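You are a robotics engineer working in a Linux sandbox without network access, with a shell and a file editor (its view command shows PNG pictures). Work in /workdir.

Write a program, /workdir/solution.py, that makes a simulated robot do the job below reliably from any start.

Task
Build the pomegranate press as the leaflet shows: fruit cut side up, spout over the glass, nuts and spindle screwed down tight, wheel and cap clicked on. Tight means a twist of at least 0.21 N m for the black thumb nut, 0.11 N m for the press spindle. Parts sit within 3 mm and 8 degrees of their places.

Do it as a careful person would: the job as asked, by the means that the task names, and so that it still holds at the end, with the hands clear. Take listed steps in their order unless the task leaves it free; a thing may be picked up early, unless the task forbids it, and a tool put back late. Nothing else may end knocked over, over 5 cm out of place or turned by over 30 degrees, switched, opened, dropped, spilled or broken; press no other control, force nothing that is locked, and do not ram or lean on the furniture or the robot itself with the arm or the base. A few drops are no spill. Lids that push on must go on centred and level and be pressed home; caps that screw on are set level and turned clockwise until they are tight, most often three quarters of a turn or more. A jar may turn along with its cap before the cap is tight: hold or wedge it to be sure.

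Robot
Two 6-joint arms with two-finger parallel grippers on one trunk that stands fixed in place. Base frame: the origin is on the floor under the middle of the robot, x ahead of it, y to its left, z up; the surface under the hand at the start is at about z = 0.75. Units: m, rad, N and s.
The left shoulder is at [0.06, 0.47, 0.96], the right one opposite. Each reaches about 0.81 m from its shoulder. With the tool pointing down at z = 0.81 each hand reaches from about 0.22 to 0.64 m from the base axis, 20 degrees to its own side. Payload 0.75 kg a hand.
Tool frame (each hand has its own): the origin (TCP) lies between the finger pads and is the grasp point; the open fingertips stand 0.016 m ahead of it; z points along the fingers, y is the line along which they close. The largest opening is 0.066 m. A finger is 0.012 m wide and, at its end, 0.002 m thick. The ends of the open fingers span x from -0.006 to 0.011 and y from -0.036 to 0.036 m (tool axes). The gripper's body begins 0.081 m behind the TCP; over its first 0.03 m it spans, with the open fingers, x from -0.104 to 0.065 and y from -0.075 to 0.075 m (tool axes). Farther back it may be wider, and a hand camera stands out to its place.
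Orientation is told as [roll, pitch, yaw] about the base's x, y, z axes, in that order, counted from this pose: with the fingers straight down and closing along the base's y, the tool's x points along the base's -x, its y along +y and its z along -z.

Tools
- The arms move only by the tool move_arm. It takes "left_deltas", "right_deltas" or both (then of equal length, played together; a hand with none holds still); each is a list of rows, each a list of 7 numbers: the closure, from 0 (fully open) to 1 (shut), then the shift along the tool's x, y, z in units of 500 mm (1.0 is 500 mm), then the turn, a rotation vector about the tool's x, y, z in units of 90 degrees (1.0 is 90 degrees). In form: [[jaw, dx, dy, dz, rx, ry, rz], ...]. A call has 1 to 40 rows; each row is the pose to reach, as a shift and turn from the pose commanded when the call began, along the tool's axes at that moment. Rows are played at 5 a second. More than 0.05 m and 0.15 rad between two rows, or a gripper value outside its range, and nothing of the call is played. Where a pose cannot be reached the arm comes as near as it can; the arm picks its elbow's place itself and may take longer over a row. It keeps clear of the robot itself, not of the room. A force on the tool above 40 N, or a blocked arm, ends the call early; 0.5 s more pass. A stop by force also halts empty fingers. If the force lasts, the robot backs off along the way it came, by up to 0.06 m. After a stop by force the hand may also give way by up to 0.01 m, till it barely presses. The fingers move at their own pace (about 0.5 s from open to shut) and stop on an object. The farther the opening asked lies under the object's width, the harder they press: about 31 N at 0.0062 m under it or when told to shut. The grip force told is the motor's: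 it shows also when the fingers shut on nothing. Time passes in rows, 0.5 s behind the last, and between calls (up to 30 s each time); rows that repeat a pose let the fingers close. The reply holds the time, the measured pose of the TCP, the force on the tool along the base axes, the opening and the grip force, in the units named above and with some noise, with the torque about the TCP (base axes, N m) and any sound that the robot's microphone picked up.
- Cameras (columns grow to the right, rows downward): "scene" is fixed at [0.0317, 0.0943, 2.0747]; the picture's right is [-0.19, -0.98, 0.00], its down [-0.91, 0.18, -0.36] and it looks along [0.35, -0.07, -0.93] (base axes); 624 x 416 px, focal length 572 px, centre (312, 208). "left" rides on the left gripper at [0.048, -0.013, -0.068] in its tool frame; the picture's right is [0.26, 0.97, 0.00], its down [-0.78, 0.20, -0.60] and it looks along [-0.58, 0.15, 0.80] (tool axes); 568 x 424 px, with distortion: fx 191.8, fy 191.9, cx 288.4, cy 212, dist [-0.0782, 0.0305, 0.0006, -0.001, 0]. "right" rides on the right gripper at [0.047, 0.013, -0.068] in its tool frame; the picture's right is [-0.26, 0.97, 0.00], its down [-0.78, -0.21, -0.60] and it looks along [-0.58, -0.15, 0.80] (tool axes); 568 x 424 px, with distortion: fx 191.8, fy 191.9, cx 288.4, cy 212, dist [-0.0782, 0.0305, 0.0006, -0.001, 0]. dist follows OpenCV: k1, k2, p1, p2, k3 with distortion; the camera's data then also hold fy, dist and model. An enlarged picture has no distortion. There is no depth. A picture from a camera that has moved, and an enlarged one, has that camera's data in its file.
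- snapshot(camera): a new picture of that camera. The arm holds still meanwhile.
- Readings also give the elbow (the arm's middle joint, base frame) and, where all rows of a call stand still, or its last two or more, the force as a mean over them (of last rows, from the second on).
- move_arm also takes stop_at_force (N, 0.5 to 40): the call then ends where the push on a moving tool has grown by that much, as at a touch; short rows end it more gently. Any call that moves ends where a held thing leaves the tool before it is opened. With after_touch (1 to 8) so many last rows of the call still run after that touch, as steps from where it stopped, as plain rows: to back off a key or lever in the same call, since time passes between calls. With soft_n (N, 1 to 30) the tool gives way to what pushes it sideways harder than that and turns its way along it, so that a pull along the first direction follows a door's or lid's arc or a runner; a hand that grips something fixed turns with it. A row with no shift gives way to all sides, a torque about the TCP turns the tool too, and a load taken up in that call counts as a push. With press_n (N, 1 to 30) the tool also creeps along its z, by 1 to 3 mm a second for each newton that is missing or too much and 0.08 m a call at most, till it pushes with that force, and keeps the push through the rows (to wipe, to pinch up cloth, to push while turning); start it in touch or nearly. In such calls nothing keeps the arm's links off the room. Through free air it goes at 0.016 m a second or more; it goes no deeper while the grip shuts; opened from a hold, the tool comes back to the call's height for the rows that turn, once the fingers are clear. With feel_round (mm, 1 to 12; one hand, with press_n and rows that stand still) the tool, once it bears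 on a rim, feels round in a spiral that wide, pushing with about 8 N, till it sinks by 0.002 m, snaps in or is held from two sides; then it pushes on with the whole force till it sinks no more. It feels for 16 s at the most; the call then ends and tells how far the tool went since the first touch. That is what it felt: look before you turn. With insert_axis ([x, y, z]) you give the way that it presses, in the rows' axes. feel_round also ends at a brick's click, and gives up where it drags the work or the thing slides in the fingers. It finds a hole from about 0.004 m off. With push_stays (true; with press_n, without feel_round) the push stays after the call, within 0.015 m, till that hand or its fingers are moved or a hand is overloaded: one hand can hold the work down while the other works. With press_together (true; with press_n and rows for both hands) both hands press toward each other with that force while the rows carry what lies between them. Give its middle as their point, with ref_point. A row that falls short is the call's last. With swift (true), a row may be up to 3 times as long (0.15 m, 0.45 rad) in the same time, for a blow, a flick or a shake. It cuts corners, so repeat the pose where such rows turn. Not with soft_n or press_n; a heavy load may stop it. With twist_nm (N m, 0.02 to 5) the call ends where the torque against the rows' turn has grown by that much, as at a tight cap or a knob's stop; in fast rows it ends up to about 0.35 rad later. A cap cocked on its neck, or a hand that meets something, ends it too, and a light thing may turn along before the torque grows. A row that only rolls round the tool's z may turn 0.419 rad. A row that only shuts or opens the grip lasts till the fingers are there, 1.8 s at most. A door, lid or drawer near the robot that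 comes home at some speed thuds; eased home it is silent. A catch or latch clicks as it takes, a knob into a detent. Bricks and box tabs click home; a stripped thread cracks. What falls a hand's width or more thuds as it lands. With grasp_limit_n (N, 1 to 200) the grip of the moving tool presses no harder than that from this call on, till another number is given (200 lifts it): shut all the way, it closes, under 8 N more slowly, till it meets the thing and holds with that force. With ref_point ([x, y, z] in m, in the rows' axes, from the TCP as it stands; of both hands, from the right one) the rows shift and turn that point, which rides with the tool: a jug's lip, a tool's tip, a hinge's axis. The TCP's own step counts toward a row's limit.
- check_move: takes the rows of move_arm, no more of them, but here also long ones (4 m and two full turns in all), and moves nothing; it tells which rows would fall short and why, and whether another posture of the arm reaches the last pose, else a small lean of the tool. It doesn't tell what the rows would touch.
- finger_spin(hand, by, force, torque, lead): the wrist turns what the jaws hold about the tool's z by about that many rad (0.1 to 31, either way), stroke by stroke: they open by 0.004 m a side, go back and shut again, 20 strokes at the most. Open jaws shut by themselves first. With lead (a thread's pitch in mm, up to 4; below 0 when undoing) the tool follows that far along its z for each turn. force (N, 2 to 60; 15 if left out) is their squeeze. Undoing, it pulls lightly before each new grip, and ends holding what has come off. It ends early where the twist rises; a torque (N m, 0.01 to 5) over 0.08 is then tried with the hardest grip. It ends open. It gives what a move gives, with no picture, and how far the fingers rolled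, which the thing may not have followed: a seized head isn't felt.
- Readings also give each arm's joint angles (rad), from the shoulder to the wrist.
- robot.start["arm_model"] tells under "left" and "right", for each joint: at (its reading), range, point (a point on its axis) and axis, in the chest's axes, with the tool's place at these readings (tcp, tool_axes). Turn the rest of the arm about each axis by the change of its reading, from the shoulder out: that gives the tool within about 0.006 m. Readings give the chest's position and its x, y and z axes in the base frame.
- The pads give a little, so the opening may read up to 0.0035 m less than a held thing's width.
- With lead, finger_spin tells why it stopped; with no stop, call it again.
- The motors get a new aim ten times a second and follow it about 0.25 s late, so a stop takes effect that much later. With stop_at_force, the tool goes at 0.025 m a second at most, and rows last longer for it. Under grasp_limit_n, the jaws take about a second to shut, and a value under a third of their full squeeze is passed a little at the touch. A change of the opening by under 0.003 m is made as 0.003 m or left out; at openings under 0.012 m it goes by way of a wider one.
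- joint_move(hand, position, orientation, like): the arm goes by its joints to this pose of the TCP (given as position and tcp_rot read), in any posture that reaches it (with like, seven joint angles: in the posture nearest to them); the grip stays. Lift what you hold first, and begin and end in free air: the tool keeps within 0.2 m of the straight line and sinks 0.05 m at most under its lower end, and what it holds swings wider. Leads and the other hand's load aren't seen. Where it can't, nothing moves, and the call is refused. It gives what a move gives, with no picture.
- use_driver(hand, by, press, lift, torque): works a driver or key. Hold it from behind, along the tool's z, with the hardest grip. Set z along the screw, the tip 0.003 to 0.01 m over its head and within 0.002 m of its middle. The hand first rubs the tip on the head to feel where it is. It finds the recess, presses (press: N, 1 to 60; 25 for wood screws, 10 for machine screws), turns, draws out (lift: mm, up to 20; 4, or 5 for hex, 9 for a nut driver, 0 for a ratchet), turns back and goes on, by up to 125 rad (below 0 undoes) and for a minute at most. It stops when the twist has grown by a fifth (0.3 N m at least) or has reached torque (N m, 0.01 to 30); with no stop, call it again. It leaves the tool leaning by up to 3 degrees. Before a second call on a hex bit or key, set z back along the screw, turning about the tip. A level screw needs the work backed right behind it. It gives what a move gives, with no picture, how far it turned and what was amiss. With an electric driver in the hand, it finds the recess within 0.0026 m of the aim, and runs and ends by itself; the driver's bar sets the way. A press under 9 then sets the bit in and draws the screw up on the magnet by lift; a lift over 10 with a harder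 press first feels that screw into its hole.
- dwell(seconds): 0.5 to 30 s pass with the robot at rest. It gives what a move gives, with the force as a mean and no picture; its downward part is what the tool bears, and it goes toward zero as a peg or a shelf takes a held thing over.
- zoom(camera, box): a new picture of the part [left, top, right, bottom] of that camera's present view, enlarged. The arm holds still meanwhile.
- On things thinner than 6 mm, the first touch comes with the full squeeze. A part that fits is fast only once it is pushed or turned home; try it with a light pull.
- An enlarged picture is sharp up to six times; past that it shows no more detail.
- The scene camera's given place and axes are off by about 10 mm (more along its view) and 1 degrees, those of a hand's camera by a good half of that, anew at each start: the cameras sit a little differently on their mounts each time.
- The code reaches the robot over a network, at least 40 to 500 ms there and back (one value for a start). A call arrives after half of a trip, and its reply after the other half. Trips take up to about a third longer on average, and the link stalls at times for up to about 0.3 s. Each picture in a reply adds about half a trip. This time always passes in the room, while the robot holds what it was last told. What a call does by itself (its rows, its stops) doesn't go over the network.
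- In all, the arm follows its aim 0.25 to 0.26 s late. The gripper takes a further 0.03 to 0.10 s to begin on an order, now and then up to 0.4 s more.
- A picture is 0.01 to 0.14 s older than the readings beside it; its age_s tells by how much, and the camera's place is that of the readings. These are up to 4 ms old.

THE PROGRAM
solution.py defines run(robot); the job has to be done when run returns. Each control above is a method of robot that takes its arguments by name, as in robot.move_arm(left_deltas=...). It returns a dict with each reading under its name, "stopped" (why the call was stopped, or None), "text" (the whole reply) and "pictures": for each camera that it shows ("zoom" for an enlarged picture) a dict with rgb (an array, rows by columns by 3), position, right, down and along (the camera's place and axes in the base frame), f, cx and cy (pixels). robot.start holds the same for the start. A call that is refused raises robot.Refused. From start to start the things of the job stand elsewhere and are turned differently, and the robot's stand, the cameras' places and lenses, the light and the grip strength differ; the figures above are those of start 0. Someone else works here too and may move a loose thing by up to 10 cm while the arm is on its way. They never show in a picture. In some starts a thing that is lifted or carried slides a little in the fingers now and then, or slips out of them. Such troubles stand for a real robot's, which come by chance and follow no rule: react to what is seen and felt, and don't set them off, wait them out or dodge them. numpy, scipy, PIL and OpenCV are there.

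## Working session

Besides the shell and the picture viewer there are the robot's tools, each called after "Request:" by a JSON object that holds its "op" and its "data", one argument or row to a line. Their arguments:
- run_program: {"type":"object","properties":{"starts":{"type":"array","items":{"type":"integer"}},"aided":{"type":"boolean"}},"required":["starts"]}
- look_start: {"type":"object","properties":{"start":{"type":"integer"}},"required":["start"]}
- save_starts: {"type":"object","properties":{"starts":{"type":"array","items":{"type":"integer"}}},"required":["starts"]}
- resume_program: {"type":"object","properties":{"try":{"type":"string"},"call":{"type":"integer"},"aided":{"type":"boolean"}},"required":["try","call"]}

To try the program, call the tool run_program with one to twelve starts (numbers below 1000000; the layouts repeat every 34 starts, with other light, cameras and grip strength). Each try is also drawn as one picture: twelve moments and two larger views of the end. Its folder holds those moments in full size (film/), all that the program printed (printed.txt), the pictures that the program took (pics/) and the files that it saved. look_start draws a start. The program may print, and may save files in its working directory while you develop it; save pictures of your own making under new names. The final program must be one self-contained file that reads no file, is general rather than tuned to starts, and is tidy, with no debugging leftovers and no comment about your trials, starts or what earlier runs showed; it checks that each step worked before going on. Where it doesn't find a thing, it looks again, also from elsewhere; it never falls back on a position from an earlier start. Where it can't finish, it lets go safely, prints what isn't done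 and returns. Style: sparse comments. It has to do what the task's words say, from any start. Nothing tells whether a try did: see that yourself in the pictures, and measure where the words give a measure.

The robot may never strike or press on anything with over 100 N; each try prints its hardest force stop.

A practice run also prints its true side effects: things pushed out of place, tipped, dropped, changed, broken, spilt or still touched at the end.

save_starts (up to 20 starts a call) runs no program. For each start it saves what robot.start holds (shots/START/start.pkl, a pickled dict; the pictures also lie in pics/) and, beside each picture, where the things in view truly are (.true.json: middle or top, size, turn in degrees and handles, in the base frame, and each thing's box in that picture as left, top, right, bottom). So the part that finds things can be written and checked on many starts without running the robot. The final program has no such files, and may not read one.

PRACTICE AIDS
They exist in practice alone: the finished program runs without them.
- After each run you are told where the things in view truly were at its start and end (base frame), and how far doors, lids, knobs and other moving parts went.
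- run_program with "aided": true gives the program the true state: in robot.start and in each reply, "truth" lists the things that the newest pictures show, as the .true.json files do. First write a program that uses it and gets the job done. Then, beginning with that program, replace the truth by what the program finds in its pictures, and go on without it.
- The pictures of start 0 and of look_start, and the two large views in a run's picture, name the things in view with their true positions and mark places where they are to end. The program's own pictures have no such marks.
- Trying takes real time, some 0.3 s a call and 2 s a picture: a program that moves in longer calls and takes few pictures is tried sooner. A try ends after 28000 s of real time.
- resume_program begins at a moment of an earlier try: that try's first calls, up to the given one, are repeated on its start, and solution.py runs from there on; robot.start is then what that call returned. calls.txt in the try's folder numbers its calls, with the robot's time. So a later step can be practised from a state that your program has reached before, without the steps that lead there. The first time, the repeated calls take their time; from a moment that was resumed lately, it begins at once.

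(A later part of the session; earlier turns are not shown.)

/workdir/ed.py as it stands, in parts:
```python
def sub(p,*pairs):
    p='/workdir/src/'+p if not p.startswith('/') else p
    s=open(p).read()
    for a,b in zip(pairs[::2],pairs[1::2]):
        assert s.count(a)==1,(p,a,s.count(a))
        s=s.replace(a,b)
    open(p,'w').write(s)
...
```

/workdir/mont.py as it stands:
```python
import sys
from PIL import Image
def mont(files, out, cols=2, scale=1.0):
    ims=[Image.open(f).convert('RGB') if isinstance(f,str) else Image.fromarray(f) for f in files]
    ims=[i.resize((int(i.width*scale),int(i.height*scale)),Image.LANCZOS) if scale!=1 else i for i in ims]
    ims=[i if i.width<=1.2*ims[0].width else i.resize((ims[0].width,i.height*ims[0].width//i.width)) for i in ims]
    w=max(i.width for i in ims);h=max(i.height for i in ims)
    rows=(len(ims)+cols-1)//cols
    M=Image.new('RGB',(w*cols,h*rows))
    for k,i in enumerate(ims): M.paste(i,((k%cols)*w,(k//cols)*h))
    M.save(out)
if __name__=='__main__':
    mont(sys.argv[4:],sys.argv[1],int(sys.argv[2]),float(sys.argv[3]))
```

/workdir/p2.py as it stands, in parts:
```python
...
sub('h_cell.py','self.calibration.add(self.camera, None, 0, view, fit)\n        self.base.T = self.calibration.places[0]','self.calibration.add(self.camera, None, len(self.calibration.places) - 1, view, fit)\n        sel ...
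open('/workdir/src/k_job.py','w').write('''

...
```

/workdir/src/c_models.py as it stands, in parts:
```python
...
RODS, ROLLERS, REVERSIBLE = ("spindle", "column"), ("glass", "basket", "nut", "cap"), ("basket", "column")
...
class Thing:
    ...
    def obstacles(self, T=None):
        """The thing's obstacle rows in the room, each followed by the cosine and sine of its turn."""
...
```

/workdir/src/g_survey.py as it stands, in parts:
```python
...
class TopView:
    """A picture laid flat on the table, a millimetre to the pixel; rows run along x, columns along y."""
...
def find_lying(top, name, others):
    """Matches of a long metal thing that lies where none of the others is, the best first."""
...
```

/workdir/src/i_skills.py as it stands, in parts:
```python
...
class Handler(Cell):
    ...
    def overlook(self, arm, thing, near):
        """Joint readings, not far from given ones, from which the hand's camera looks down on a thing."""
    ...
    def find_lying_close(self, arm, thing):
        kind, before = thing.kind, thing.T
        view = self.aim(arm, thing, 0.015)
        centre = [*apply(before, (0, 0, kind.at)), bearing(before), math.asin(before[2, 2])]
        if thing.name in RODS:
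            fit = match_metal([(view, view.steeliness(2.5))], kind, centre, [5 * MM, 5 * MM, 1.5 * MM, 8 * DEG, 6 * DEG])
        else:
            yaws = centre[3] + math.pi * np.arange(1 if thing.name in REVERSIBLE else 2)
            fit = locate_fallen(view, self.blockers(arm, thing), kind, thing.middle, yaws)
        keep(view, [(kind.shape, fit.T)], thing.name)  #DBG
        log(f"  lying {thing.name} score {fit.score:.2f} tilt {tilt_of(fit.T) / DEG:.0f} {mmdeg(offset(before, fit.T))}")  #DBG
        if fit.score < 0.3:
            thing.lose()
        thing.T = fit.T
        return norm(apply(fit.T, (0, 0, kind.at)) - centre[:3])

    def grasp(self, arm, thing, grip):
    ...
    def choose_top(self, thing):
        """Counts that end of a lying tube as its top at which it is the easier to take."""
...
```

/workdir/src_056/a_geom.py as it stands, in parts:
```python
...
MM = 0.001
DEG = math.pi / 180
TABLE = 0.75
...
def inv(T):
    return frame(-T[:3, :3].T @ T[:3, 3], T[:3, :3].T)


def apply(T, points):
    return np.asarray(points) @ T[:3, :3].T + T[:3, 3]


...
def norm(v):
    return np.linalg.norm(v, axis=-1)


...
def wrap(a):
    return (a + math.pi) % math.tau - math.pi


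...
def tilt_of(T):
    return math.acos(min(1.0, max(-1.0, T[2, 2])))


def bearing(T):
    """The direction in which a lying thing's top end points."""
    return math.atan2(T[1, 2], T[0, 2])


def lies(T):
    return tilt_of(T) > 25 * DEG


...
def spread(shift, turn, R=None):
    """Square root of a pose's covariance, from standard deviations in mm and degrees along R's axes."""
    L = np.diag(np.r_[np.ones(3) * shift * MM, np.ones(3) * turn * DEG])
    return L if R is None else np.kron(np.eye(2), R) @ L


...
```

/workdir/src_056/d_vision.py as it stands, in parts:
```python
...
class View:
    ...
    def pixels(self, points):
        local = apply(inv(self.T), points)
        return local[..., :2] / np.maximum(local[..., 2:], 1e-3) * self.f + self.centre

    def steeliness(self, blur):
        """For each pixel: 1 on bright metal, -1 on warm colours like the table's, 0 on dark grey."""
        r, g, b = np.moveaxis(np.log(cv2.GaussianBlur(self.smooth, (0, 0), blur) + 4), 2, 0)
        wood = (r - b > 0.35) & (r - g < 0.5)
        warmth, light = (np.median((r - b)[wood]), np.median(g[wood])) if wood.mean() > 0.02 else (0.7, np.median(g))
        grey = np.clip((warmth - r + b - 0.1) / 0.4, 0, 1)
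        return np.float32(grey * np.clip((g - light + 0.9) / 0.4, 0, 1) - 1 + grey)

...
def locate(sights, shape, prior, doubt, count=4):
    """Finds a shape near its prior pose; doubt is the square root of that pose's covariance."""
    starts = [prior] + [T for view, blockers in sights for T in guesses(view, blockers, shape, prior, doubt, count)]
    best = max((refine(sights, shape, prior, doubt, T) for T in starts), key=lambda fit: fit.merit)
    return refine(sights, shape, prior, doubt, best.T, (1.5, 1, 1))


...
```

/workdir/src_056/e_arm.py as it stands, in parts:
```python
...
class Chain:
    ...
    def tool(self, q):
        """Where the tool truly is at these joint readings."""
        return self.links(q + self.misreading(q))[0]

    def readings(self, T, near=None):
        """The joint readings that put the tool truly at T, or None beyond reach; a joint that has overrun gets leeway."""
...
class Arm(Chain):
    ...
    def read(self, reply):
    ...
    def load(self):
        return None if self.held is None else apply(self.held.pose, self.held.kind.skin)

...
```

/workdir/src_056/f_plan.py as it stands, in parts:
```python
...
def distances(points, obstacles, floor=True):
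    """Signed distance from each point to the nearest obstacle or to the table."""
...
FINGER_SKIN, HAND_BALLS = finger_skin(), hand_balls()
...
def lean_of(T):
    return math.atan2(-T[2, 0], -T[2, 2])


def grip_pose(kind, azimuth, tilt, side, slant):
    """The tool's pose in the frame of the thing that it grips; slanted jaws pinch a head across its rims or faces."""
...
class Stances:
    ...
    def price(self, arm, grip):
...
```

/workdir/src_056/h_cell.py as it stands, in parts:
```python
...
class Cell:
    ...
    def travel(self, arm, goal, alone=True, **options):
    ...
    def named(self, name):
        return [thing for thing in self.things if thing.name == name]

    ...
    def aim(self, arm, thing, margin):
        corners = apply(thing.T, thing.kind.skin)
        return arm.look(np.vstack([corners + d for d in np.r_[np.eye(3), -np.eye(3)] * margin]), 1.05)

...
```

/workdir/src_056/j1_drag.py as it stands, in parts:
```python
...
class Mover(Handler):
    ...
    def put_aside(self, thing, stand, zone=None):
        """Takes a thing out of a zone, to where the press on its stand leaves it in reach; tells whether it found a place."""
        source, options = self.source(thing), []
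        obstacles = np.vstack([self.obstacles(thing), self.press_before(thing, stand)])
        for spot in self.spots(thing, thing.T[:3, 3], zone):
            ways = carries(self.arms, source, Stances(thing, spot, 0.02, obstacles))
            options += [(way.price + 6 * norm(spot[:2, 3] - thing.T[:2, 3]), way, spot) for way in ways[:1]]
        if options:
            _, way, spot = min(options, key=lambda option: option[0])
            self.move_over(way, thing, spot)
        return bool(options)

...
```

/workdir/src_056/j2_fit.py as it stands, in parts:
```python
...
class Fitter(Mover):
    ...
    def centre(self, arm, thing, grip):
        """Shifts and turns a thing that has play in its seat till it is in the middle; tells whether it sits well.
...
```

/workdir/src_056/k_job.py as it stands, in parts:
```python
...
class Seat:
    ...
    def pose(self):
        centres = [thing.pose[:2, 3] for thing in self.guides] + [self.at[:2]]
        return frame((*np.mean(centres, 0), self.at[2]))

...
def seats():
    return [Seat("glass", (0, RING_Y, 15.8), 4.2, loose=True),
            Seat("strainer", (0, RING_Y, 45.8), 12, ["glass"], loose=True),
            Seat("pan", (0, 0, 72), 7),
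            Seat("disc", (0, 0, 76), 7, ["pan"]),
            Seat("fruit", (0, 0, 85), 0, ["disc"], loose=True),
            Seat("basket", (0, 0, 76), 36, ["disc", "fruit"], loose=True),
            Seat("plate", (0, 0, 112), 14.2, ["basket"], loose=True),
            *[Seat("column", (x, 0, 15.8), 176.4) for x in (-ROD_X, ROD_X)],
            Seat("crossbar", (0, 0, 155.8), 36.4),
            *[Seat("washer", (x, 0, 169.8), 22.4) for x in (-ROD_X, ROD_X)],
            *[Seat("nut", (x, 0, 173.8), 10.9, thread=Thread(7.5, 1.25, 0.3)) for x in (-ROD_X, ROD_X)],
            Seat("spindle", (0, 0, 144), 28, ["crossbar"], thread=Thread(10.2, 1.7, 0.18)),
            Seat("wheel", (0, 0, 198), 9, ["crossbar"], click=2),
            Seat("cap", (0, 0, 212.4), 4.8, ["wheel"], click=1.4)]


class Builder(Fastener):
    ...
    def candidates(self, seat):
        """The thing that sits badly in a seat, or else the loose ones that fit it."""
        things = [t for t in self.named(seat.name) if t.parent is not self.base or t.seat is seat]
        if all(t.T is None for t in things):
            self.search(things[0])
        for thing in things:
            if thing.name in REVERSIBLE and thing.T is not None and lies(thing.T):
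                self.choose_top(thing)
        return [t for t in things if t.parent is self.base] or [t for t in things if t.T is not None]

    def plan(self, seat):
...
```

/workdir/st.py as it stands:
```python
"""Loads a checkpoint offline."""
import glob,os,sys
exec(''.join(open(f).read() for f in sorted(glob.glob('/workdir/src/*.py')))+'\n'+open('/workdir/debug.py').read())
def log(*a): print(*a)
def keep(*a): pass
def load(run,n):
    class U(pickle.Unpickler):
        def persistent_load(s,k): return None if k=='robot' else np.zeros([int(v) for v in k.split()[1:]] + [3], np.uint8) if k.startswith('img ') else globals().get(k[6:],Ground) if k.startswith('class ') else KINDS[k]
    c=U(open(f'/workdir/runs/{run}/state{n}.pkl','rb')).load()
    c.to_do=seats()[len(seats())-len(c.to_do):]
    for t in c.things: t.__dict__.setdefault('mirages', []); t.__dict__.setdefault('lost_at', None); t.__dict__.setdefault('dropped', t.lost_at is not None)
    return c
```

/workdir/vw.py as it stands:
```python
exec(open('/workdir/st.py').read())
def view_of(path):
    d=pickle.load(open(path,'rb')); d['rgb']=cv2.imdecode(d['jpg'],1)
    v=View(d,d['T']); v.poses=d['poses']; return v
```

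```bash
cd /workdir && ./F 056_start125 "next spindle" FINISHED | head -75
```

```text
=== checkpoint 991 cpu 209 next spindle
 [k 200]found lying spindle 0.35 [ 452.5 -208. 770.5] tilt 98
plan spindle [(4.1, True)]
pick spindle right az 180 tilt -50 1
 [k 201] lying spindle score 0.43 tilt 97 [-2.2 13.9 -1. -0.8 -0.3 -6.4]
 [k 202] lying spindle score 0.44 tilt 95 [-0.2 0.1 -2.3 -1.9 -0.6 -0.3]
settle 0 [ 0.7 -0.3 -0. -0.2 -0.5 0.1]
settle 1 [ 0.1 -0.5 0.1 -0. 0.3 0.1]
 vantage 0.78 [22. -0. 15.]
 wider 0.28 0.31 n 265 270 [-0.4 -0. 0.2 0.1 0.5 -0.1]
 [k 203] sight spindle score 0.28 n 265 [-5.2 -2.2 -0. -1.2 3. -0. ]
 [k 204] [k 205] sight press score 0.59 n 1792 [ 1.2 -0.3 1.4 -0.1 -0.3 -0.5]
 wider 0.32 0.32 n 264 264 [ 1.5 2.3 0.4 3.2 -2.2 0. ]
 [k 206] sight spindle score 0.32 n 264 [-2.2 -2.1 -0.3 -2.8 3.1 0.7]
settle 4 [0.6 0. 1. 0.3 0.1 0.1]
 sink [ 0.2 0.1 0. 0.2 -0.1 -0.3]
 sink [ 1.2 0.1 -1.1 0.2 -0.1 -0.3]
 [k 207] sight press score 0.57 n 1851 [-0.1 0.5 0.7 -0. -0.3 0.1]
 wider 0.30 0.31 n 278 278 [-0. -0. -0.3 -0.1 0.1 0. ]
 [k 208] sight spindle score 0.30 n 278 [-1.5 0.3 -3. 1.6 1.6 0. ]
seen spindle [-0.3 -1.5 -3. ] tilt 2.3
seated spindle -3.0 yaw 0.0 at [ -0.8 -1.3 151.2] 
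TROUBLE the spindle does not sit right
=== checkpoint 1034 cpu 219 next spindle
 [k 209]plan spindle [(0.8, True)]
pick spindle left az 300 tilt 0 1
 wider 0.26 0.29 n 281 257 [ 5. 0.6 -2.7 1.6 -4.5 0.1]
 [k 210] sight spindle score 0.26 n 281 [-0.4 -0.2 -0.8 -2.8 0.4 0. ]
settle 1 [ 0.3 -0.8 0.5 -0.3 -0. 0.1]
settle 1 [ 0.3 -0.1 -0.1 -0.1 -0.2 -0. ]
 vantage 0.89 [22. 0. 15.]
 wider 0.31 0.33 n 222 221 [ 0.4 1.8 -0.6 2.6 -0.2 0.3]
 [k 211] sight spindle score 0.31 n 222 [ 4.7 -0.9 -3.2 -0.4 -4.3 0.3]
 [k 212] [k 213] sight press score 0.51 n 2798 [-1.3 -0.2 1. 0.2 0.1 0.2]
 wider 0.26 0.28 n 247 257 [-2.6 1.6 -0.8 2.3 3.9 -0.1]
 [k 214] sight spindle score 0.26 n 247 [-0. 0. 0.1 0. -0.1 -0. ]
settle 4 [-0.1 -0.3 0. 0.1 -0.1 0. ]
 sink [0. 0.3 0.4 0. 0.3 0. ]
 sink [-0.2 0.9 -1.3 0.1 0.3 0.4]
 [k 215] sight press score 0.52 n 1611 [ 0.1 -0.1 0.5 0.1 0.1 0.1]
 wider 0.28 0.34 n 255 258 [ 0.1 0.1 -2. 0.3 0.3 0. ]
 [k 216] sight spindle score 0.28 n 255 [-1.1 1.2 -6.4 0.9 0.4 0. ]
seen spindle [-1.2 -1.1 -6.4] tilt 1.0
seated spindle -6.4 yaw 0.0 at [ -1.7 -0.9 147.8] 
TROUBLE the spindle does not sit right
=== checkpoint 1074 cpu 227 next spindle
 [k 217]plan spindle [(1.2, True)]
pick spindle left az 285 tilt 0 1
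 wider 0.13 0.20 n 278 196 [ 8.1 -12.3 -1.5 -9.9 -13.3 -0.1]
 [k 218] sight spindle score 0.13 n 278 [-1.2 1.6 -0. 1.7 1.1 0. ]
TROUBLE the spindle is not where it was
=== checkpoint 1088 cpu 230 next spindle
 [k 219]found lying spindle 0.43 [ 410.8 -158. 764.2] tilt 89
plan spindle [(3.5, True)]
pick spindle right az 0 tilt 50 1
 [k 220] lying spindle score -0.00 tilt 89 [-0. 0. -0. -0. -0. 0.]
TROUBLE the spindle is not where it was
=== checkpoint 1102 cpu 233 next spindle
 [k 221]found lying spindle 0.43 [ 410.8 -157.9 764.3] tilt 89
plan spindle [(2.2, True)]
pick spindle right az 180 tilt -32 1
 [k 222] lying spindle score -0.00 tilt 71 [ 0. 0. -0. 0. 0. 0.]
TROUBLE the spindle is not where it was
=== checkpoint 1116 cpu 236 next spindle
 [k 223]found lying spindle 0.43 [ 410.7 -157.8 764.5] tilt 89
plan spindle [(3.2, True)]
pick spindle right az 180 tilt -50 1
 [k 224] lying spindle score -0.00 tilt 88 [-0. 0. -0. -0. 0. 0.]
TROUBLE the spindle is not where it was
=== checkpoint 1130 cpu 240 next spindle
 [k 225]found lying spindle 0.43 [ 410.8 -157.9 764.4] tilt 89
 in seat spindle base 0.28
found lying spindle 0.43 [ 410.8 -157.9 764.4] tilt 89
found lying spindle 0.43 [ 410.8 -157.9 764.4] tilt 89
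not found spindle False
```

```bash
cd /workdir && k=runs/056_start125/k; python mont.py v/m.jpg 4 0.68 $k/203_*.jpg $k/206_*.jpg $k/208_*.jpg $k/210_*.jpg $k/211_*.jpg $k/214_*.jpg $k/216_*.jpg $k/218_*.jpg; cat src/j3_screw.py; grep -h -B3 "^seen spindle" runs/05[046]_*/log.txt | grep "sight spindle\|^seen" | tr -s ' ' | sed 's/n [0-9]* surprise.*//' | paste - - | awk '{$1=$2=$3=$5=$6="";print}' | tr -s ' ' | paste - - - 
```

```text
# ---------------------------------------------------------------- screwing

WRIST_TRAVEL = 2.7
UPRIGHT = (0.0, 1, 0.0)


class Thread:
    """How far a screwed part goes down its thread and how far in one turn (mm), and the twist that it gets."""

    def __init__(self, travel, lead, twist):
        self.travel, self.lead, self.twist = travel * MM, lead * MM, twist


class Fastener(Fitter):
    """Screws things down."""

    def take_upright(self, thing):
        """Brings an upright hand round a thing that sits on the press, and tells which arm that is."""
        source = self.stances(thing, thing.T, 0.015, True)
        options = [(price, a, arm) for arm in self.arms for price, a in source.options(arm, UPRIGHT)]
        if not options:
            raise Trouble(f"no hand can stand upright over the {thing.name}")
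        _, azimuth, arm = min(options, key=lambda option: option[0])
        self.grasp(arm, thing, (azimuth, *UPRIGHT))
        return arm

    def wind_back(self, arm, thing, start):
        """Turns the open hand back to a reading of the wrist, and centres it on the thing again."""
        arm.set_jaw(thing.kind.width + 0.012)
        arm.roll(-start - arm.sign * arm.q[5], 0.4)
        goal = thing.T @ grip_pose(thing.kind, 0, *UPRIGHT)
        gap = arm.stray(goal, (0, 0, 0))
        if norm(gap[:2]) > 1.5 * MM or abs(gap[2]) > 2.5 * MM:
            arm.settle(goal @ frame(R=rz(yaw_of(inv(goal) @ arm.T))), within=0.8 * MM, slack=2 * MM, tries=6)

    def twist(self, arm, thing, angle, step, lead, force, torque):
        """Grips the thing and turns it clockwise; tells whether the torque was reached, and how far it went."""
        arm.set_jaw(0, force)
        if abs(arm.opening - thing.kind.width) > 5 * MM:
            raise Trouble(f"the fingers did not close on the {thing.name}")
        turn = arm.roll(angle, step, lead, twist_nm=torque)
        log(f"  twist {torque} turned {turn:.2f} z {(arm.T[2, 3] - TABLE) * 1e3:.1f} {arm.reply[arm.side + '_torque'][2]} {said(arm.reply)[:70]}")  #DBG
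        return "torque" in str(arm.reply["stopped"]), turn

    def screw_down(self, thing, seat):
        """Turns a thing down its thread stroke by stroke, and then tight."""
        thread, bottom = seat.thread, seat.at[2]
        arm, firm = self.take_upright(thing), 0
        for _ in range(int(2 * thread.travel / thread.lead) + 8):
            self.wind_back(arm, thing, 1.0 if firm else WRIST_TRAVEL)
            if firm:
                stopped, turn = self.twist(arm, thing, 0.6, 0.025, 0, 200, thread.twist)
            else:
                stopped, turn = self.twist(arm, thing, 2 * WRIST_TRAVEL, 0.3, thread.lead, 15, 0.1)
            thing.pose[2, 3] = max(bottom, thing.pose[2, 3] - turn / math.tau * thread.lead)
            firm = firm + 1 if stopped else 0
            if firm == 3:
                break
        self.release(arm, thing)
        excess = self.inspect(arm, thing, raised(seat.pose(), thing.pose[2, 3] - bottom if firm < 3 else 0))
        if abs(excess) > seat.slack or firm < 3:
            raise Trouble(f"the {thing.name} is not screwed down tight")
        return True
 0.75 [-0.3 -0.3 1.4] tilt 0.4	 0.68 [-0.4 -0.2 0.7] tilt 0.6	 0.75 [ 0.3 -0. 1. ] tilt 0.2
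 0.64 [ 0.1 -0.5 1. ] tilt 0.4	 0.66 [0.1 0.1 1.1] tilt 0.0	 0.57 [ 1.8 -0. 1.6] tilt 1.4
 0.78 [-0.1 -0. 1.1] tilt 0.4	 0.67 [-0.2 -0.1 0.8] tilt 0.2	 0.70 [0. 0.7 1.3] tilt 0.1
 0.62 [1.6 0.4 1.3] tilt 1.4	 0.61 [-0.2 0.1 0.5] tilt 0.2	 0.67 [ 0.1 -0.1 1. ] tilt 0.3
 0.59 [ 0.2 -0.1 0.9] tilt 0.1	 0.57 [ 0.1 -0.2 0.9] tilt 0.1	 0.76 [-0. 0.3 1.4] tilt 0.5
 0.61 [ 0.2 -0.5 0.6] tilt 0.4	 0.54 [ 0. -0.3 0.5] tilt 0.2	 0.53 [ 0.3 -0.5 0.7] tilt 0.4
 0.65 [ 0.5 -0.1 1.1] tilt 0.2	 0.63 [ 0.1 -0.4 0.7] tilt 0.6	 0.57 [-0.4 -1. 0.4] tilt 0.3
 0.63 [-0.6 -0.6 0.8] tilt 0.3	 0.81 [ 0. -0.2 0.8] tilt 1.1	 0.60 [-0.2 -0.2 0.8] tilt 0.5
 0.73 [-0.2 0.2 0.7] tilt 0.2	 0.60 [-0.1 -0.7 0.9] tilt 0.4	 0.72 [0.6 0. 1.4] tilt 0.1
 0.55 [ 0.2 -0.1 1.1] tilt 0.4	 0.57 [-0.6 -0.1 0.4] tilt 0.2	 0.61 [-0.4 0.3 0.7] tilt 0.8
 0.77 [-0.3 -0.2 1.1] tilt 0.5	 0.58 [-0.2 -0. 0.6] tilt 0.6	 0.30 [-0.3 -1.5 -3. ] tilt 2.3
 0.28 [-1.2 -1.1 -6.4] tilt 1.0	 0.69 [-0.4 0. 1.3] tilt 0.5	 0.64 [ 0.1 -0.1 0.6] tilt 0.1
 0.59 [ 0.1 -0.4 0.4] tilt 0.5	 0.64 [-0. -0.2 1.3] tilt 0.7	 0.66 [ 0.5 -0. 0.5] tilt 0.4
 0.62 [2. 0.1 1.4] tilt 1.3	 0.65 [-0.7 0.4 1. ] tilt 0.4	 0.62 [1. 0.3 1.6] tilt 1.3
 0.75 [0.1 0.4 1.6] tilt 0.1	 0.58 [ 1.2 -1.3 0.9] tilt 0.9	 0.69 [-0.4 -0.2 1.5] tilt 0.3
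 0.59 [-0.7 -0.4 1.1] tilt 0.5	 0.60 [-0.2 0.1 0.8] tilt 0.2	 0.50 [-0.3 -0.4 0.5] tilt 0.5
 0.67 [ 0.3 0.2 -0. ] tilt 0.3	 0.67 [0.2 0. 0.7] tilt 0.5	 0.68 [-0.1 -0.4 1.3] tilt 0.5
 0.59 [1.7 0.1 1.8] tilt 1.5	 0.67 [-0.1 -0.7 0.9] tilt 0.7	 0.60 [1.8 0.5 1.8] tilt 1.3
```

View /workdir/v/m.jpg

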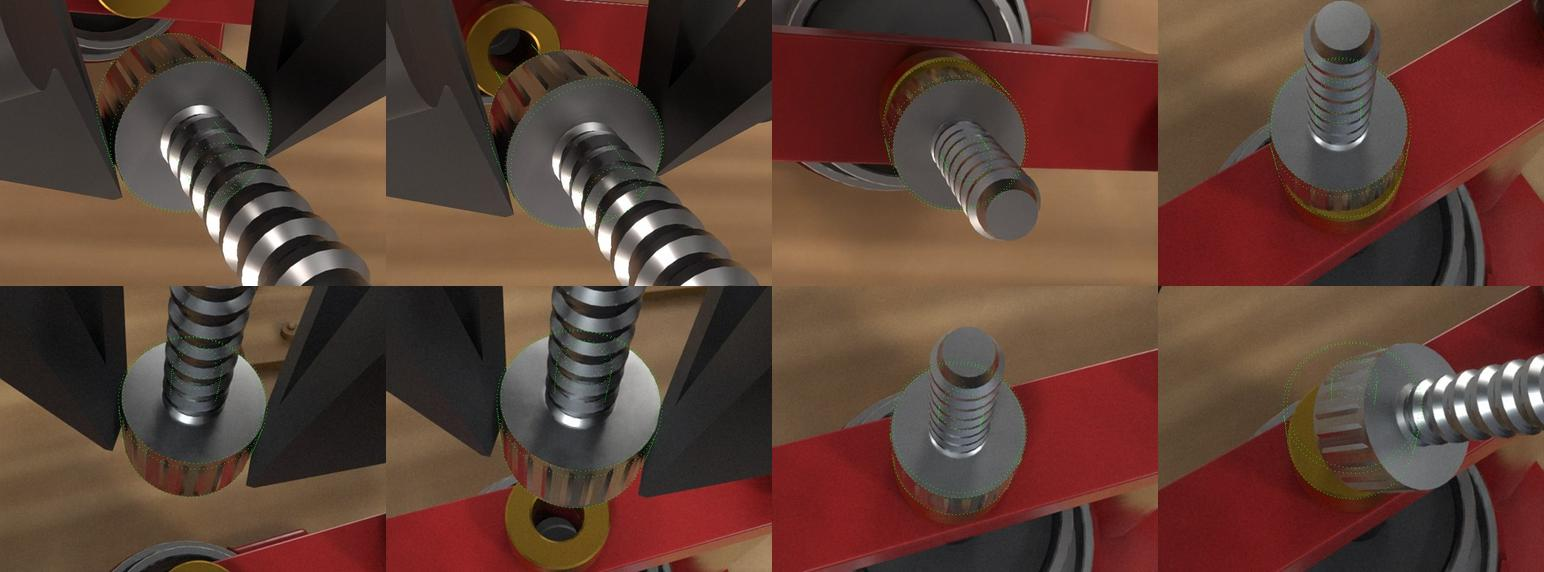

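```bash
cd /workdir && export OMP_NUM_THREADS=1 OPENBLAS_NUM_THREADS=1 && sed -n '/def steeliness/,/^$/p' src/d_vision.py; cat > t2.py <<'E'
exec(open('vw.py').read())
from mont import mont
k='runs/056_start125/k/'
ims=[k+'201_spindle.jpg',k+'202_spindle.jpg']
v=view_of(k+'202_spindle.pkl'); s=v.steeliness(2.5); print(s.min(),s.max())
ims.append(np.uint8(np.dstack([np.clip((s+.5)*255,0,255)]*3))[::-1,::-1].copy())
v=view_of(k+'219_over.pkl'); u=v.pixels(np.array([[.411,-.158,.76]]))[0].astype(int)
a=cv2.getRectSubPix(v.rgb,(426,318),(float(u[0]),float(u[1]))); ims.append(cv2.resize(a,(568,424)))
mont(ims,'v/m.jpg',4,.68)
E
python t2.py; grep -h "  lying spindle" runs/05[046]_*/log.txt | awk '{print $4}' | sort -n | tr '\n' ' '
```

```text
    def steeliness(self, blur):
        """For each pixel: 1 on bright metal, -1 on warm colours like the table's, 0 on dark grey."""
        r, g, b = np.moveaxis(np.log(cv2.GaussianBlur(self.smooth, (0, 0), blur) + 4), 2, 0)
        wood = (r - b > 0.35) & (r - g < 0.5)
        warmth, light = (np.median((r - b)[wood]), np.median(g[wood])) if wood.mean() > 0.02 else (0.7, np.median(g))
        grey = np.clip((warmth - r + b - 0.1) / 0.4, 0, 1)
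        return np.float32(grey * np.clip((g - light + 0.9) / 0.4, 0, 1) - 1 + grey)

-1.0 1.0
-0.00 -0.00 -0.00 0.19 0.19 0.19 0.19 0.19 0.19 0.20 0.43 0.44 0.52 0.53 0.54 0.56 0.56 0.57 0.59 0.59 0.59 0.60 0.60 0.60 0.60 0.61 0.61 0.61 0.61 0.61 0.61 0.62 0.62 0.62 0.62 0.62 0.63 0.63 0.63 0.63 0.63 0.64 0.64 0.64 0.65 0.65 0.65 0.65 0.66 0.66 0.67 0.67 0.68 0.68 0.68 0.69 0.69 0.69 0.70 0.70 0.70 0.72 
```

View /workdir/v/m.jpg

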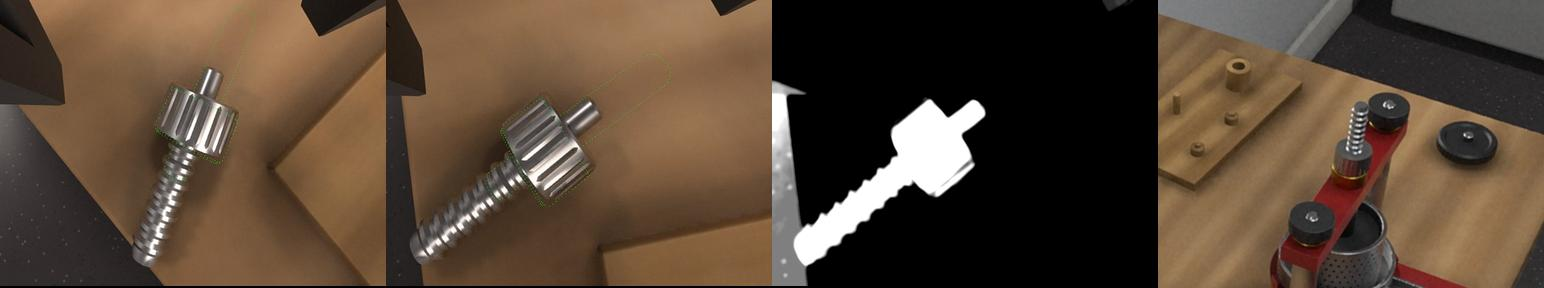

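```bash
cd /workdir && export OMP_NUM_THREADS=1 OPENBLAS_NUM_THREADS=1 && grep -n "lying spindle\|not found" runs/056_start125/log.txt | head -8; cat > t2.py <<'E'
exec(open('vw.py').read())
from mont import mont
k='runs/056_start125/k/'
c=load('056_start125',991); v=view_of(k+'200_over.pkl'); top=TopView(v)
others=[t for t in c.things if t.name!='spindle' and t.T is not None]
got=[]
old=match_metal
def match_metal(s,*a):
    got.append(s[0][1]); f=old(s,*a); print(round(f.score,2),(apply(f.T,(0,0,.046))*1e3).round(),round(bearing(f.T)/DEG),round(tilt_of(f.T)/DEG),end=' | '); return f
find_lying(top,'spindle',others)
u=v.pixels(np.array([[.461,-.249,.76]]))[0]
crop=lambda a: cv2.resize(cv2.getRectSubPix(a,(200,150),(float(u[0]),float(u[1]))),(400,300))
g=lambda s: np.uint8(np.dstack([np.clip((s+1)*127,0,255)]*3))
mont([crop(v.rgb),crop(g(v.steeliness(.7))),crop(g(got[0]))],'v/m.jpg',3,1)
E
python t2.py
```

```text
87:found lying spindle 0.45 [ 685.3 -165.   748. ] tilt 70
118:found lying spindle 0.44 [ 705.4 -190.4  747.4] tilt 68
179:found lying spindle 0.46 [ 685.  -164.9  747.3] tilt 69
242:found lying spindle 0.43 [ 705.  -191.1  748.1] tilt 69
632:not found nut True
777:not found nut True
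837:not found nut True
897:found lying spindle 0.37 [ 493.5 -281.8  752.5] tilt 75
0.34 [ 472. -249.  764.] -65 97 | 0.31 [ 471. -245.  765.] 79 77 | 0.34 [ 466. -247.  765.] 134 75 | 0.34 [ 472. -249.  764.] -65 97 | 
```

View /workdir/v/m.jpg

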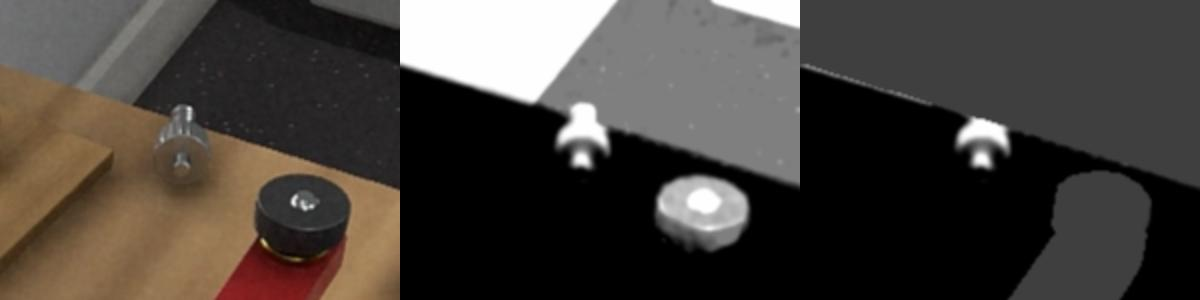

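```bash
cd /workdir && export OMP_NUM_THREADS=1 OPENBLAS_NUM_THREADS=1 && cat > t.py <<'E'
from ed import *
sub('i_skills.py', """            fit = match_metal([(view, view.steeliness(2.5))], kind, centre, [5 * MM, 5 * MM, 1.5 * MM, 8 * DEG, 6 * DEG])
""", """            sights, sigma = [(view, view.steeliness(2.5))], np.array([5 * MM, 5 * MM, 1.5 * MM, 8 * DEG, 6 * DEG])
            fit = match_metal(sights, kind, centre, sigma)
            for yaw in centre[3] + np.arange(4) * math.pi / 2 if thing.name == "spindle" else ():
                other = match_metal(sights, kind, [*centre[:3], yaw, 5 * DEG], sigma * (1.6, 1.6, 1, 4, 1))
                fit = other if other.score > fit.score + 0.02 else fit
""",
"""        return norm(apply(fit.T, (0, 0, kind.at)) - centre[:3])
""", '''        return norm(apply(fit.T, (0, 0, kind.at)) - centre[:3]) + 0.02 * abs(wrap(bearing(fit.T) - centre[3]))

    def examine(self, thing):
        """Looks closely at a thing if it lies on its side, since its direction is hard to tell from afar."""
        arm = min(self.arms, key=lambda arm: norm(arm.shoulder - thing.middle))
        q = self.overlook(arm, thing, arm.q) if lies(thing.T) else arm.q
        if q is not arm.q:
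            self.travel(arm, q)
            self.find_lying_close(arm, thing)
''', "        view = self.aim(arm, thing, 0.015)\n", "        view = self.aim(arm, thing, 0.02)\n")
sub('k_job.py', """        for thing in things:
            if thing.name in REVERSIBLE and thing.T is not None and lies(thing.T):
                self.choose_top(thing)
        return [t for t in things if t.parent is self.base] or [t for t in things if t.T is not None]
""", """        things = [t for t in things if t.parent is self.base] or [t for t in things if t.T is not None]
        for thing in things:
            self.examine(thing)
            if thing.name in REVERSIBLE and lies(thing.T):
                self.choose_top(thing)
        return things
""")
sub('j1_drag.py', """        source, options = self.source(thing), []
""", """        self.examine(thing)
        source, options = self.source(thing), []
""")
E
python t.py; cat > drift.py <<'E'
exec(open('/workdir/vw.py').read())
import re
def log(*a): pass
r=sys.argv[1]; L=open(f'runs/{r}/log.txt').read(); L=L[L.index('seated plate'):]
last=max(int(p.split('state')[1][:-4]) for p in glob.glob(f'runs/{r}/state*'))
c=load(r,last); b=c.named('basket')[0]
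for m in re.finditer(r'pick (\w+ \w+ az \S+ tilt \S+)|\[k (\d+)\]\n  sight press',L):
    if m[1]: print('\n'+m[1],end=': '); continue
    v=view_of(f'runs/{r}/k/{int(m[2])-1:03d}_press.pkl' if os.path.exists(f'runs/{r}/k/{int(m[2])-1:03d}_press.pkl') else f'runs/{r}/k/{int(m[2]):03d}_press.pkl'); B=v.poses[0]
    bl=[(t.kind.shape,B@t.pose) for t in c.things if t.name in('crossbar','column')]
    f=locate([(v,bl)],b.kind.shape,B@b.pose,spread([2.5,2.5,.3],[.2,.2,.01]))
    print(m[2],((inv(B)@f.T)[:2,3]*1e3).round(1).tolist(),round(f.score,2),end='; ')
E
python drift.py 056_start127
```

```text
column right az 345 tilt -32: 119 [0.8, -1.4] 0.06; 121 [0.2, 0.3] 0.32; 
column right az 285 tilt -22: 128 [0.1, 0.2] 0.34; 130 [0.1, 0.1] 0.59; 
crossbar right az 270 tilt 0: 137 [0.3, 0.0] 0.61; 139 [0.1, -0.0] 0.64; 
washer right az 15 tilt -12: 146 [0.1, 0.2] 0.24; 148 [0.2, -0.0] 0.7; 
washer right az 195 tilt 0: 155 [0.4, 0.2] 0.25; 157 [0.1, 0.2] 0.75; 
nut right az 330 tilt -12: 164 [1.2, 1.4] 0.12; 167 [0.1, 0.0] 0.62; 172 [0.3, 0.0] 0.66; 
nut right az 285 tilt -12: 179 [0.2, 0.2] 0.64; 182 [0.4, 0.2] 0.59; 187 [0.2, 0.2] 0.7; 
spindle right az 15 tilt 72: 
spindle right az 195 tilt -50: 196 [-0.9, -2.7] 0.54; 198 [-0.5, -3.5] 0.64; 203 [0.1, -3.5] 0.56; 
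wheel right az 90 tilt 0: 210 [-0.5, -3.2] 0.59; 212 [-0.3, -3.5] 0.33; 217 [-1.0, -3.1] 0.25; 
cap left az 60 tilt -22: 224 [-8.5, 8.0] 0.26; 226 [-4.3, -4.4] 0.37; 231 [-0.7, -3.3] 0.28; 
```

```bash
cd /workdir && sed -n '/\[k 188\]/,/\[k 196\]/p' runs/056_start127/log.txt | cut -c1-110 | tr -s ' ' | grep -v "^ base\|^ rack"
```

```text
 [k 188]
 sight nut score 0.72 n 324 surprise 0.2 [ 0.1 -0.2 0.3 0.4 -0.4 -0. ]
seen nut [0.2 0.1 0.3] tilt 0.5
 [k 189]
 sight nut score 0.71 n 324 surprise 1.6 [-0.1 -0. 0.3 0.1 -0.1 0. ]
seated nut 0.3 yaw 0.0 at [ 72.3 0. 173.8] 
=== checkpoint 1005 cpu 210 next spindle
 right [ 214. -469.9 1051.8] w 66.0 F [ 4. -0.4 1.7] 
 right [ 150.5 -620.3 1078.3] w 66.0 F [-2. 2. -2.7] 
 [k 190]
plan spindle [(5.1, False), (5.2, True), (6.4, False), (6.5, False)]
pick spindle right az 15 tilt 72 1
 right [ 473.8 -446.5 860.9] w 66.0 F [-6.6 -0.1 0.2] 
 right [ 527.8 -412.8 829.6] w 66.0 F [-7.4 0.1 -0.4] 
 [k 191]
 lying spindle score 0.62 tilt 97 [-0.2 4.4 7.9 8.7 4.1 -0.9]
 right [ 527.6 -411.2 829.7] w 44.0 F [-4.3 0.3 1.4] 
 right [ 517.3 -403. 798.1] w 44.0 F [ 2. -0.2 1.5] 
settle 0 [ 0.5 0.7 -0. -0.1 -0.1 0.1]
 right [ 517.1 -401.1 774. ] w 44.0 F [-4.2 0. 3.3] 
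 right [ 517.3 -401.3 774. ] w 44.0 F [-5.2 0.1 2.1] 
 right [ 517.4 -402. 773.9] w 44.0 F [-6.2 1.4 2.9] 
settle 2 [ 0.4 -0.2 -0.9 -0. 0.1 -0.2]
 right [ 517.4 -402.1 773.8] w 24.8 F [-5.7 1. 2.3] 
 right [ 517.8 -402.7 784.2] w 24.8 F [ 6.1 0.3 -5.5] 
 right [498.2 -65.3 813.8] w 24.8 F [-9. -7.6 -0.1] 
 right [501. -57.8 799.1] w 24.8 F [-0.4 -0.5 1.9] 
 right [502.1 -57.3 777.4] w 24.8 F [-0.1 0.1 0.2] 
 right [502.9 -57.2 774.1] w 24.8 F [-1. -2.5 9.4] 
 sink [ 2.9 -0.4 0.5 0.3 0. 0. ]
 right [502.8 -57.1 774.1] w 34.8 F [-1.2 -1.1 -0.6] 
 right [500.4 -55.1 795.2] w 34.8 F [ 1.4 1.3 -4.5] 
 right [500. -55.4 795.3] w 65.6 F [-4.8 -3.4 -0.6] 
=== checkpoint 1033 cpu 219 next spindle
 right [ 420.1 -583. 1042.3] w 65.6 F [ 6.4 -2.7 0.9] 
 right [ 148.9 -619.5 1079.3] w 65.6 F [ 2.8 -3. 1.5] 
 [k 192]
found lying spindle 0.58 [497.8 -1.4 758.2] tilt 82
plan spindle [(3.0, True)]
pick spindle right az 195 tilt -50 1
 right [ 551.6 -350.4 960.7] w 65.6 F [-6.7 -1.3 0.4] 
 right [506.1 -35.6 824.4] w 65.6 F [-7. -4.8 2.3] 
 [k 193]
 lying spindle score 0.53 tilt 81 [ 0.1 4.7 -6.5 -7. -14.6 -4. ]
 right [507.3 -35.6 824.5] w 43.6 F [-1.5 -1.4 1.9] 
 right [498.3 -48.4 818.9] w 43.6 F [ 9.4 6. -3.2] 
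 right [495.8 -48.8 799.8] w 43.6 F [0.5 1.2 3.2] 
 right [495. -50.8 798.1] w 43.6 F [ 5.6 5. -2.3] 
 right [497.1 -50.7 796.5] w 43.6 F [-4.9 -3.5 1.5] 
 right [496.9 -50.6 796.4] w 43.6 F [ 1.2 -0.2 1.1] 
settle 2 [-1.1 0.5 3.4 -0.1 -0. 0.1]
 right [503.2 -52.4 781. ] w 43.6 F [-3.4 -5.1 11. ] 
 right [506.1 -55.5 776. ] w 43.6 F [ 3.2 -3.3 12.6] 
 right [505.9 -56.9 775.2] w 43.6 F [ 6.9 1.3 12.1] 
 right [505.9 -57.3 775.1] w 43.6 F [ 9. 1.6 10.9] 
 right [505.7 -57.9 774.9] w 43.6 F [ 6. -1.1 12.7] 
settle 3 [-10.1 7.8 -2.6 -1.2 -0.7 4.3]
 right [505.6 -57.8 774.9] w 24.8 F [ 8.2 -0.4 10.7] 
 right [504.3 -61.4 777.4] w 24.8 F [15.2 7.1 -7.7] 
 right [503. -61. 779.6] w 24.8 F [ 6.1 1.3 -6.1] 
 right [502.7 -59.7 780.9] w 24.8 F [ 4.2 -0.6 -6. ] 
 right [501.7 -55.2 783.4] w 24.8 F [ 7.4 1.4 -6.2] 
settle 2 [ 4. -2.5 3.6 1.3 0.8 -2.7]
 vantage 0.76 [ 22. -22. 15.]
 right [ 372.7 -78.1 1002.5] w 24.8 F [-3.6 -6.9 -2.5] 
 right [ 389. -63.2 1010.7] w 24.8 F [0. 0.3 2.2] 
 wider 0.35 0.59 n 253 265 [-9.3 -1.1 -1.1 -1. 9.8 2.2]
 [k 194]
 sight spindle score 0.59 n 265 surprise 1.9 [-10.3 -0.9 -3.6 -1.1 10.6 2.4]
 [k 195]
 [k 196]
```

```bash
cd /workdir && export OMP_NUM_THREADS=1 OPENBLAS_NUM_THREADS=1 && cat > t2.py <<'E'
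exec(open('vw.py').read())
c=load('056_start127',1033); arm=c.arms[1]; sp=c.named('spindle')[0]
M=np.loadtxt('runs/056_start127/moves.txt'); M=M[M[:,0]==1]
Q=M[:,28:34]; W=M[:,16:22]; P=np.array([arm.tool(q)[:3,3] for q in Q])*1e3
i0=norm(P-(506.1,-35.6,824.4)).argmin()
print('planned price',c.source(sp).price(arm,grip_pose(sp.kind,195*DEG,-50*DEG,1,0)))
def tell(q):
    T=arm.tool(q); B=apply(T,HAND_BALLS[:,:3]); out=[]
    for t in c.things:
        if t.T is not None and t is not sp:
            d=distances(B,t.obstacles(),False)-HAND_BALLS[:,3]; out.append((round(d.min()*1e3),t.name,(HAND_BALLS[d.argmin()]*1e3).astype(int).tolist()))
    d=B[:,2]-TABLE-HAND_BALLS[:,3]; out.append((round(d.min()*1e3),'table',(HAND_BALLS[d.argmin()]*1e3).astype(int).tolist()))
    return (T[:3,3]*1e3).round(), round(lean_of(T)/DEG), sorted(out)[:3]
print('plan',*tell(arm.readings(sp.T@grip_pose(sp.kind,195*DEG,-50*DEG,1,0))))
for i in (i0,i0+1,i0+2,i0+5,i0+6,i0+7,i0+10,i0+11,i0+14): print(i-i0,*tell(Q[i]),'| wanted',tell(W[i])[2][:1])
E
python t2.py
```

```text
planned price 1.2708430450555372
plan [503. -57. 774.] 38 [(27, 'base', [-10, 60, -96, 21]), (30, 'pan', [-10, 60, -96, 21]), (32, 'table', [52, -14, -76, 20])]
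0 [506. -36. 824.] -40 [(38, 'basket', [10, -60, -96, 21]), (41, 'crossbar', [10, -60, -96, 21]), (46, 'plate', [10, -60, -96, 21])] | wanted [(36, 'basket', [10, -60, -96, 21])]
1 [498. -48. 819.] 30 [(24, 'basket', [10, 60, -96, 21]), (26, 'crossbar', [10, 60, -96, 21]), (28, 'base', [52, 14, -76, 20])] | wanted [(26, 'basket', [10, 60, -96, 21])]
2 [496. -49. 800.] 31 [(3, 'basket', [-10, 60, -96, 21]), (8, 'pan', [-10, 60, -96, 21]), (8, 'plate', [-10, 60, -96, 21])] | wanted [(3, 'basket', [-10, 60, -96, 21])]
5 [497. -51. 796.] 31 [(4, 'basket', [-10, 60, -96, 21]), (6, 'pan', [-10, 60, -96, 21]), (9, 'plate', [-10, 60, -96, 21])] | wanted [(3, 'basket', [-10, 60, -96, 21])]
6 [503. -52. 781.] 32 [(-1, 'pan', [-10, 60, -96, 21]), (2, 'base', [-10, 60, -96, 21]), (9, 'basket', [-10, 60, -96, 21])] | wanted [(-8, 'pan', [-10, 60, -96, 21])]
7 [506. -56. 776.] 32 [(-2, 'base', [-10, 60, -96, 21]), (0, 'pan', [-10, 60, -96, 21]), (11, 'basket', [-10, 60, -96, 21])] | wanted [(-9, 'base', [-10, 60, -96, 21])]
10 [506. -58. 775.] 32 [(-2, 'base', [-10, 60, -96, 21]), (0, 'pan', [-10, 60, -96, 21]), (11, 'basket', [-10, 60, -96, 21])] | wanted [(-10, 'pan', [-10, 60, -96, 21])]
11 [504. -61. 777.] 31 [(0, 'base', [-10, 60, -96, 21]), (2, 'pan', [-10, 60, -96, 21]), (13, 'basket', [-10, 60, -96, 21])] | wanted [(4, 'pan', [-10, 60, -96, 21])]
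14 [502. -55. 783.] 31 [(0, 'pan', [-10, 60, -96, 21]), (4, 'base', [-10, 60, -96, 21]), (9, 'basket', [-10, 60, -96, 21])] | wanted [(5, 'pan', [-10, 60, -96, 21])]
```

```bash
cd /workdir && export OMP_NUM_THREADS=1 OPENBLAS_NUM_THREADS=1 && cat > drift2.py <<'E'
exec(open('/workdir/vw.py').read())
import re
def log(*a): pass
for d in sys.argv[1:]:
    r=d.split('/')[-1]; L=open(f'runs/{r}/log.txt').read()
    if 'seated cap' not in L: continue
    L=L[L.index('seated spindle'):]
    last=max(int(p.split('state')[1][:-4]) for p in glob.glob(f'runs/{r}/state*'))
    c=load(r,last); out=[]
    views=[view_of(p) for p in (f'runs/{r}/k/{int(m[1])-1:03d}_press.pkl' for m in re.finditer(r'\[k (\d+)\]\n  sight press',L)) if os.path.exists(p)] or [view_of(p) for p in (f'runs/{r}/k/{int(m[1]):03d}_press.pkl' for m in re.finditer(r'\[k (\d+)\]\n  sight press',L)) if os.path.exists(p)]
    b=c.named('basket')[0]; res=[]
    for v in views[:4]:
        B=v.poses[0]; bl=[(t.kind.shape,B@t.pose) for t in c.things if t.name in('crossbar','column')]
        f=locate([(v,bl)],b.kind.shape,B@b.pose,spread([2.5,2.5,.3],[.2,.2,.01])); res.append((round(f.score,2),((inv(B)@f.T)[:2,3]*1e3).round(1).tolist()))
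    if res: print(r[9:],(b.pose[:2,3]*1e3).round(1).tolist(),*max(res)[::-1],end=' | ')
E
(python drift2.py runs/054_* runs/050_start7[0-4] > t0.txt & python drift2.py runs/056_* runs/050_start7[5-9] > t1.txt; wait); cat t0.txt t1.txt; echo; grep -B12 "TROUBLE a pose is out of reach" runs/056_start131/log.txt | tr -s ' ' | cut -c1-120 | tail -9; sed -n '/^pick basket/,/TROUBLE/p' runs/056_start124/log.txt | grep -v "^    \|\[k " | tr -s ' ' | sed 's/surprise[^[]*\[/[/' | grep "^pick\|seen\|seated\|fruit at\|TROUBLE\|sink\|^settle" | head -40
```

```text
114 [-1.6, -0.1] [-2.3, 0.0] 0.32 | 115 [-1.2, -0.4] [-1.1, -4.4] 0.18 | 116 [0.6, 0.3] [-0.7, 2.0] 0.2 | 117 [0.3, 1.0] [-1.2, 8.3] 0.27 | 118 [-0.8, 0.3] [7.7, 6.8] 0.3 | 119 [-0.2, -1.5] [-8.0, -7.7] 0.27 | 121 [-0.0, -0.0] [7.2, 6.6] 0.26 | 122 [0.2, -0.3] [0.4, -0.4] 0.19 | 123 [1.0, 0.4] [9.6, 7.8] 0.34 | 70 [-0.7, 0.8] [-0.3, 0.4] 0.44 | 71 [0.5, 0.8] [0.6, 0.3] 0.32 | 73 [0.3, 0.1] [0.3, 0.2] 0.57 | 124 [-0.0, 0.9] [-0.0, 1.0] 0.61 | 126 [-0.2, 0.9] [-0.1, 1.1] 0.29 | 127 [0.3, 0.2] [-0.5, -3.2] 0.59 | 128 [1.2, -0.0] [2.4, 0.6] 0.35 | 129 [0.3, 0.3] [0.2, 0.1] 0.3 | 130 [-0.1, -0.6] [-4.6, -2.2] 0.22 | 131 [0.4, -0.1] [-3.1, 3.4] 0.18 | 132 [0.8, 1.0] [1.9, 3.7] 0.12 | 133 [-0.4, -0.2] [-0.5, -0.7] 0.59 | 134 [0.8, -0.1] [1.3, 0.2] 0.47 | 135 [-0.9, -0.3] [-1.2, -0.9] 0.25 | 75 [0.5, 0.5] [0.8, 0.4] 0.28 | 78 [0.1, 0.2] [0.3, 0.2] 0.52 | 79 [-0.1, -0.7] [-0.2, -0.2] 0.3 | 
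 right [ 434.7 -142. 790.8] w 25.7 F [ 4.8 4.2 -6.8] 
 vantage 0.81 [ -0. -44. 15.]
 right [362.1 32.3 986.5] w 25.7 F [-1.1 -0.6 -7. ] 
 [k 140]
 sight crossbar score 0.69 n 181 surprise 0.6 [-0.3 -0.5 0.3 0.7 0.3 -0.2]
 [k 141]
 [k 142]
 sight press score 0.62 n 2354 surprise 1.1 [ 0.2 0.4 0.9 0.3 0.1 -0.1]
TROUBLE a pose is out of reach
pick basket left az 210 tilt 0 -1
settle 0 [-0. -0.5 -0. -0.3 0.1 0.1]
settle 1 [-0.1 -0.4 0.3 -0.1 0.1 0.2]
settle 4 [-0. 0. 1.7 -0. 0. -0. ]
 sink [-0.2 -0.5 -0.7 -0.1 0. 0. ]
 sink [-0.2 0.3 -0.9 0.3 0.1 -0.2]
settle 2 [ 0.2 -1. 1. -0.3 -0.2 0.1]
 sink [ 0.8 -0.5 -0.6 -0.1 0. -0.1]
settle 1 [0. 0.2 0.6 0.1 0.1 0.1]
 sink [-0.3 -1. -0.7 -0.1 -0.1 -0.2]
settle 6 [-0.5 0.1 0.1 0. 0. 0.2]
seen basket [-1.9 0.5 4.4] tilt 0.5
seated basket 4.4 yaw 0.0 at [-1.8 0.7 80.4] 
watched fruit at [-1.5 -0.6 85. ] 
TROUBLE the basket does not sit right
pick basket right az 330 tilt 0 -1
settle 1 [ 0.4 -0.6 -0.1 -0.1 -0.2 0.2]
settle 2 [-0.4 0.5 -1.1 0. 0.1 -0.1]
settle 3 [ 0.4 0.3 0.3 -0.3 0.1 -0.1]
 sink [ 0.2 0.2 2.1 0.3 -0.1 0.2]
 sink [ 0.2 0.6 2. 0.2 -0.1 0.1]
settle 2 [ 0.4 0. -0.3 -0.1 -0.1 0. ]
 sink [ 0.2 0.4 0.2 0.1 -0. -0.1]
settle 1 [ 0.4 0.5 0.8 -0.1 -0. 0.1]
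 sink [ 0. -0. -1.7 -0.2 0. -0. ]
settle 1 [-0.2 -0.9 -0.7 -0. -0. -0. ]
settle 1 [ 0.1 -0.4 0.4 0.1 0.1 0.1]
seen basket [0.6 1. 0.2] tilt 0.1
seated basket 0.2 yaw 0.0 at [ 0.1 0.8 76. ] 
watched fruit at [-0.1 0.1 85. ] 
pick plate left az 75 tilt -22 1
settle 2 [ 0.1 -0.5 1. -0.1 -0.1 0.2]
settle 3 [ 0.5 -0. -0.6 -0. 0.1 0.2]
settle 4 [ 0.7 0.2 -0.2 0.1 0.1 -0.1]
 sink [-0.1 0.3 -0.1 0. 0.1 -0. ]
 sink [ 0.1 -0.5 -0.8 -0.1 -0. -0. ]
settle 0 [-0.1 0.5 0.8 0.1 0. 0. ]
seen plate [ 0.8 1.1 -0.3] tilt 0.4
seated plate -0.3 yaw 0.0 at [ 0.9 1.5 112. ] 
settle 2 [-0.2 -0.7 2.4 0. -0.3 0.1]
```

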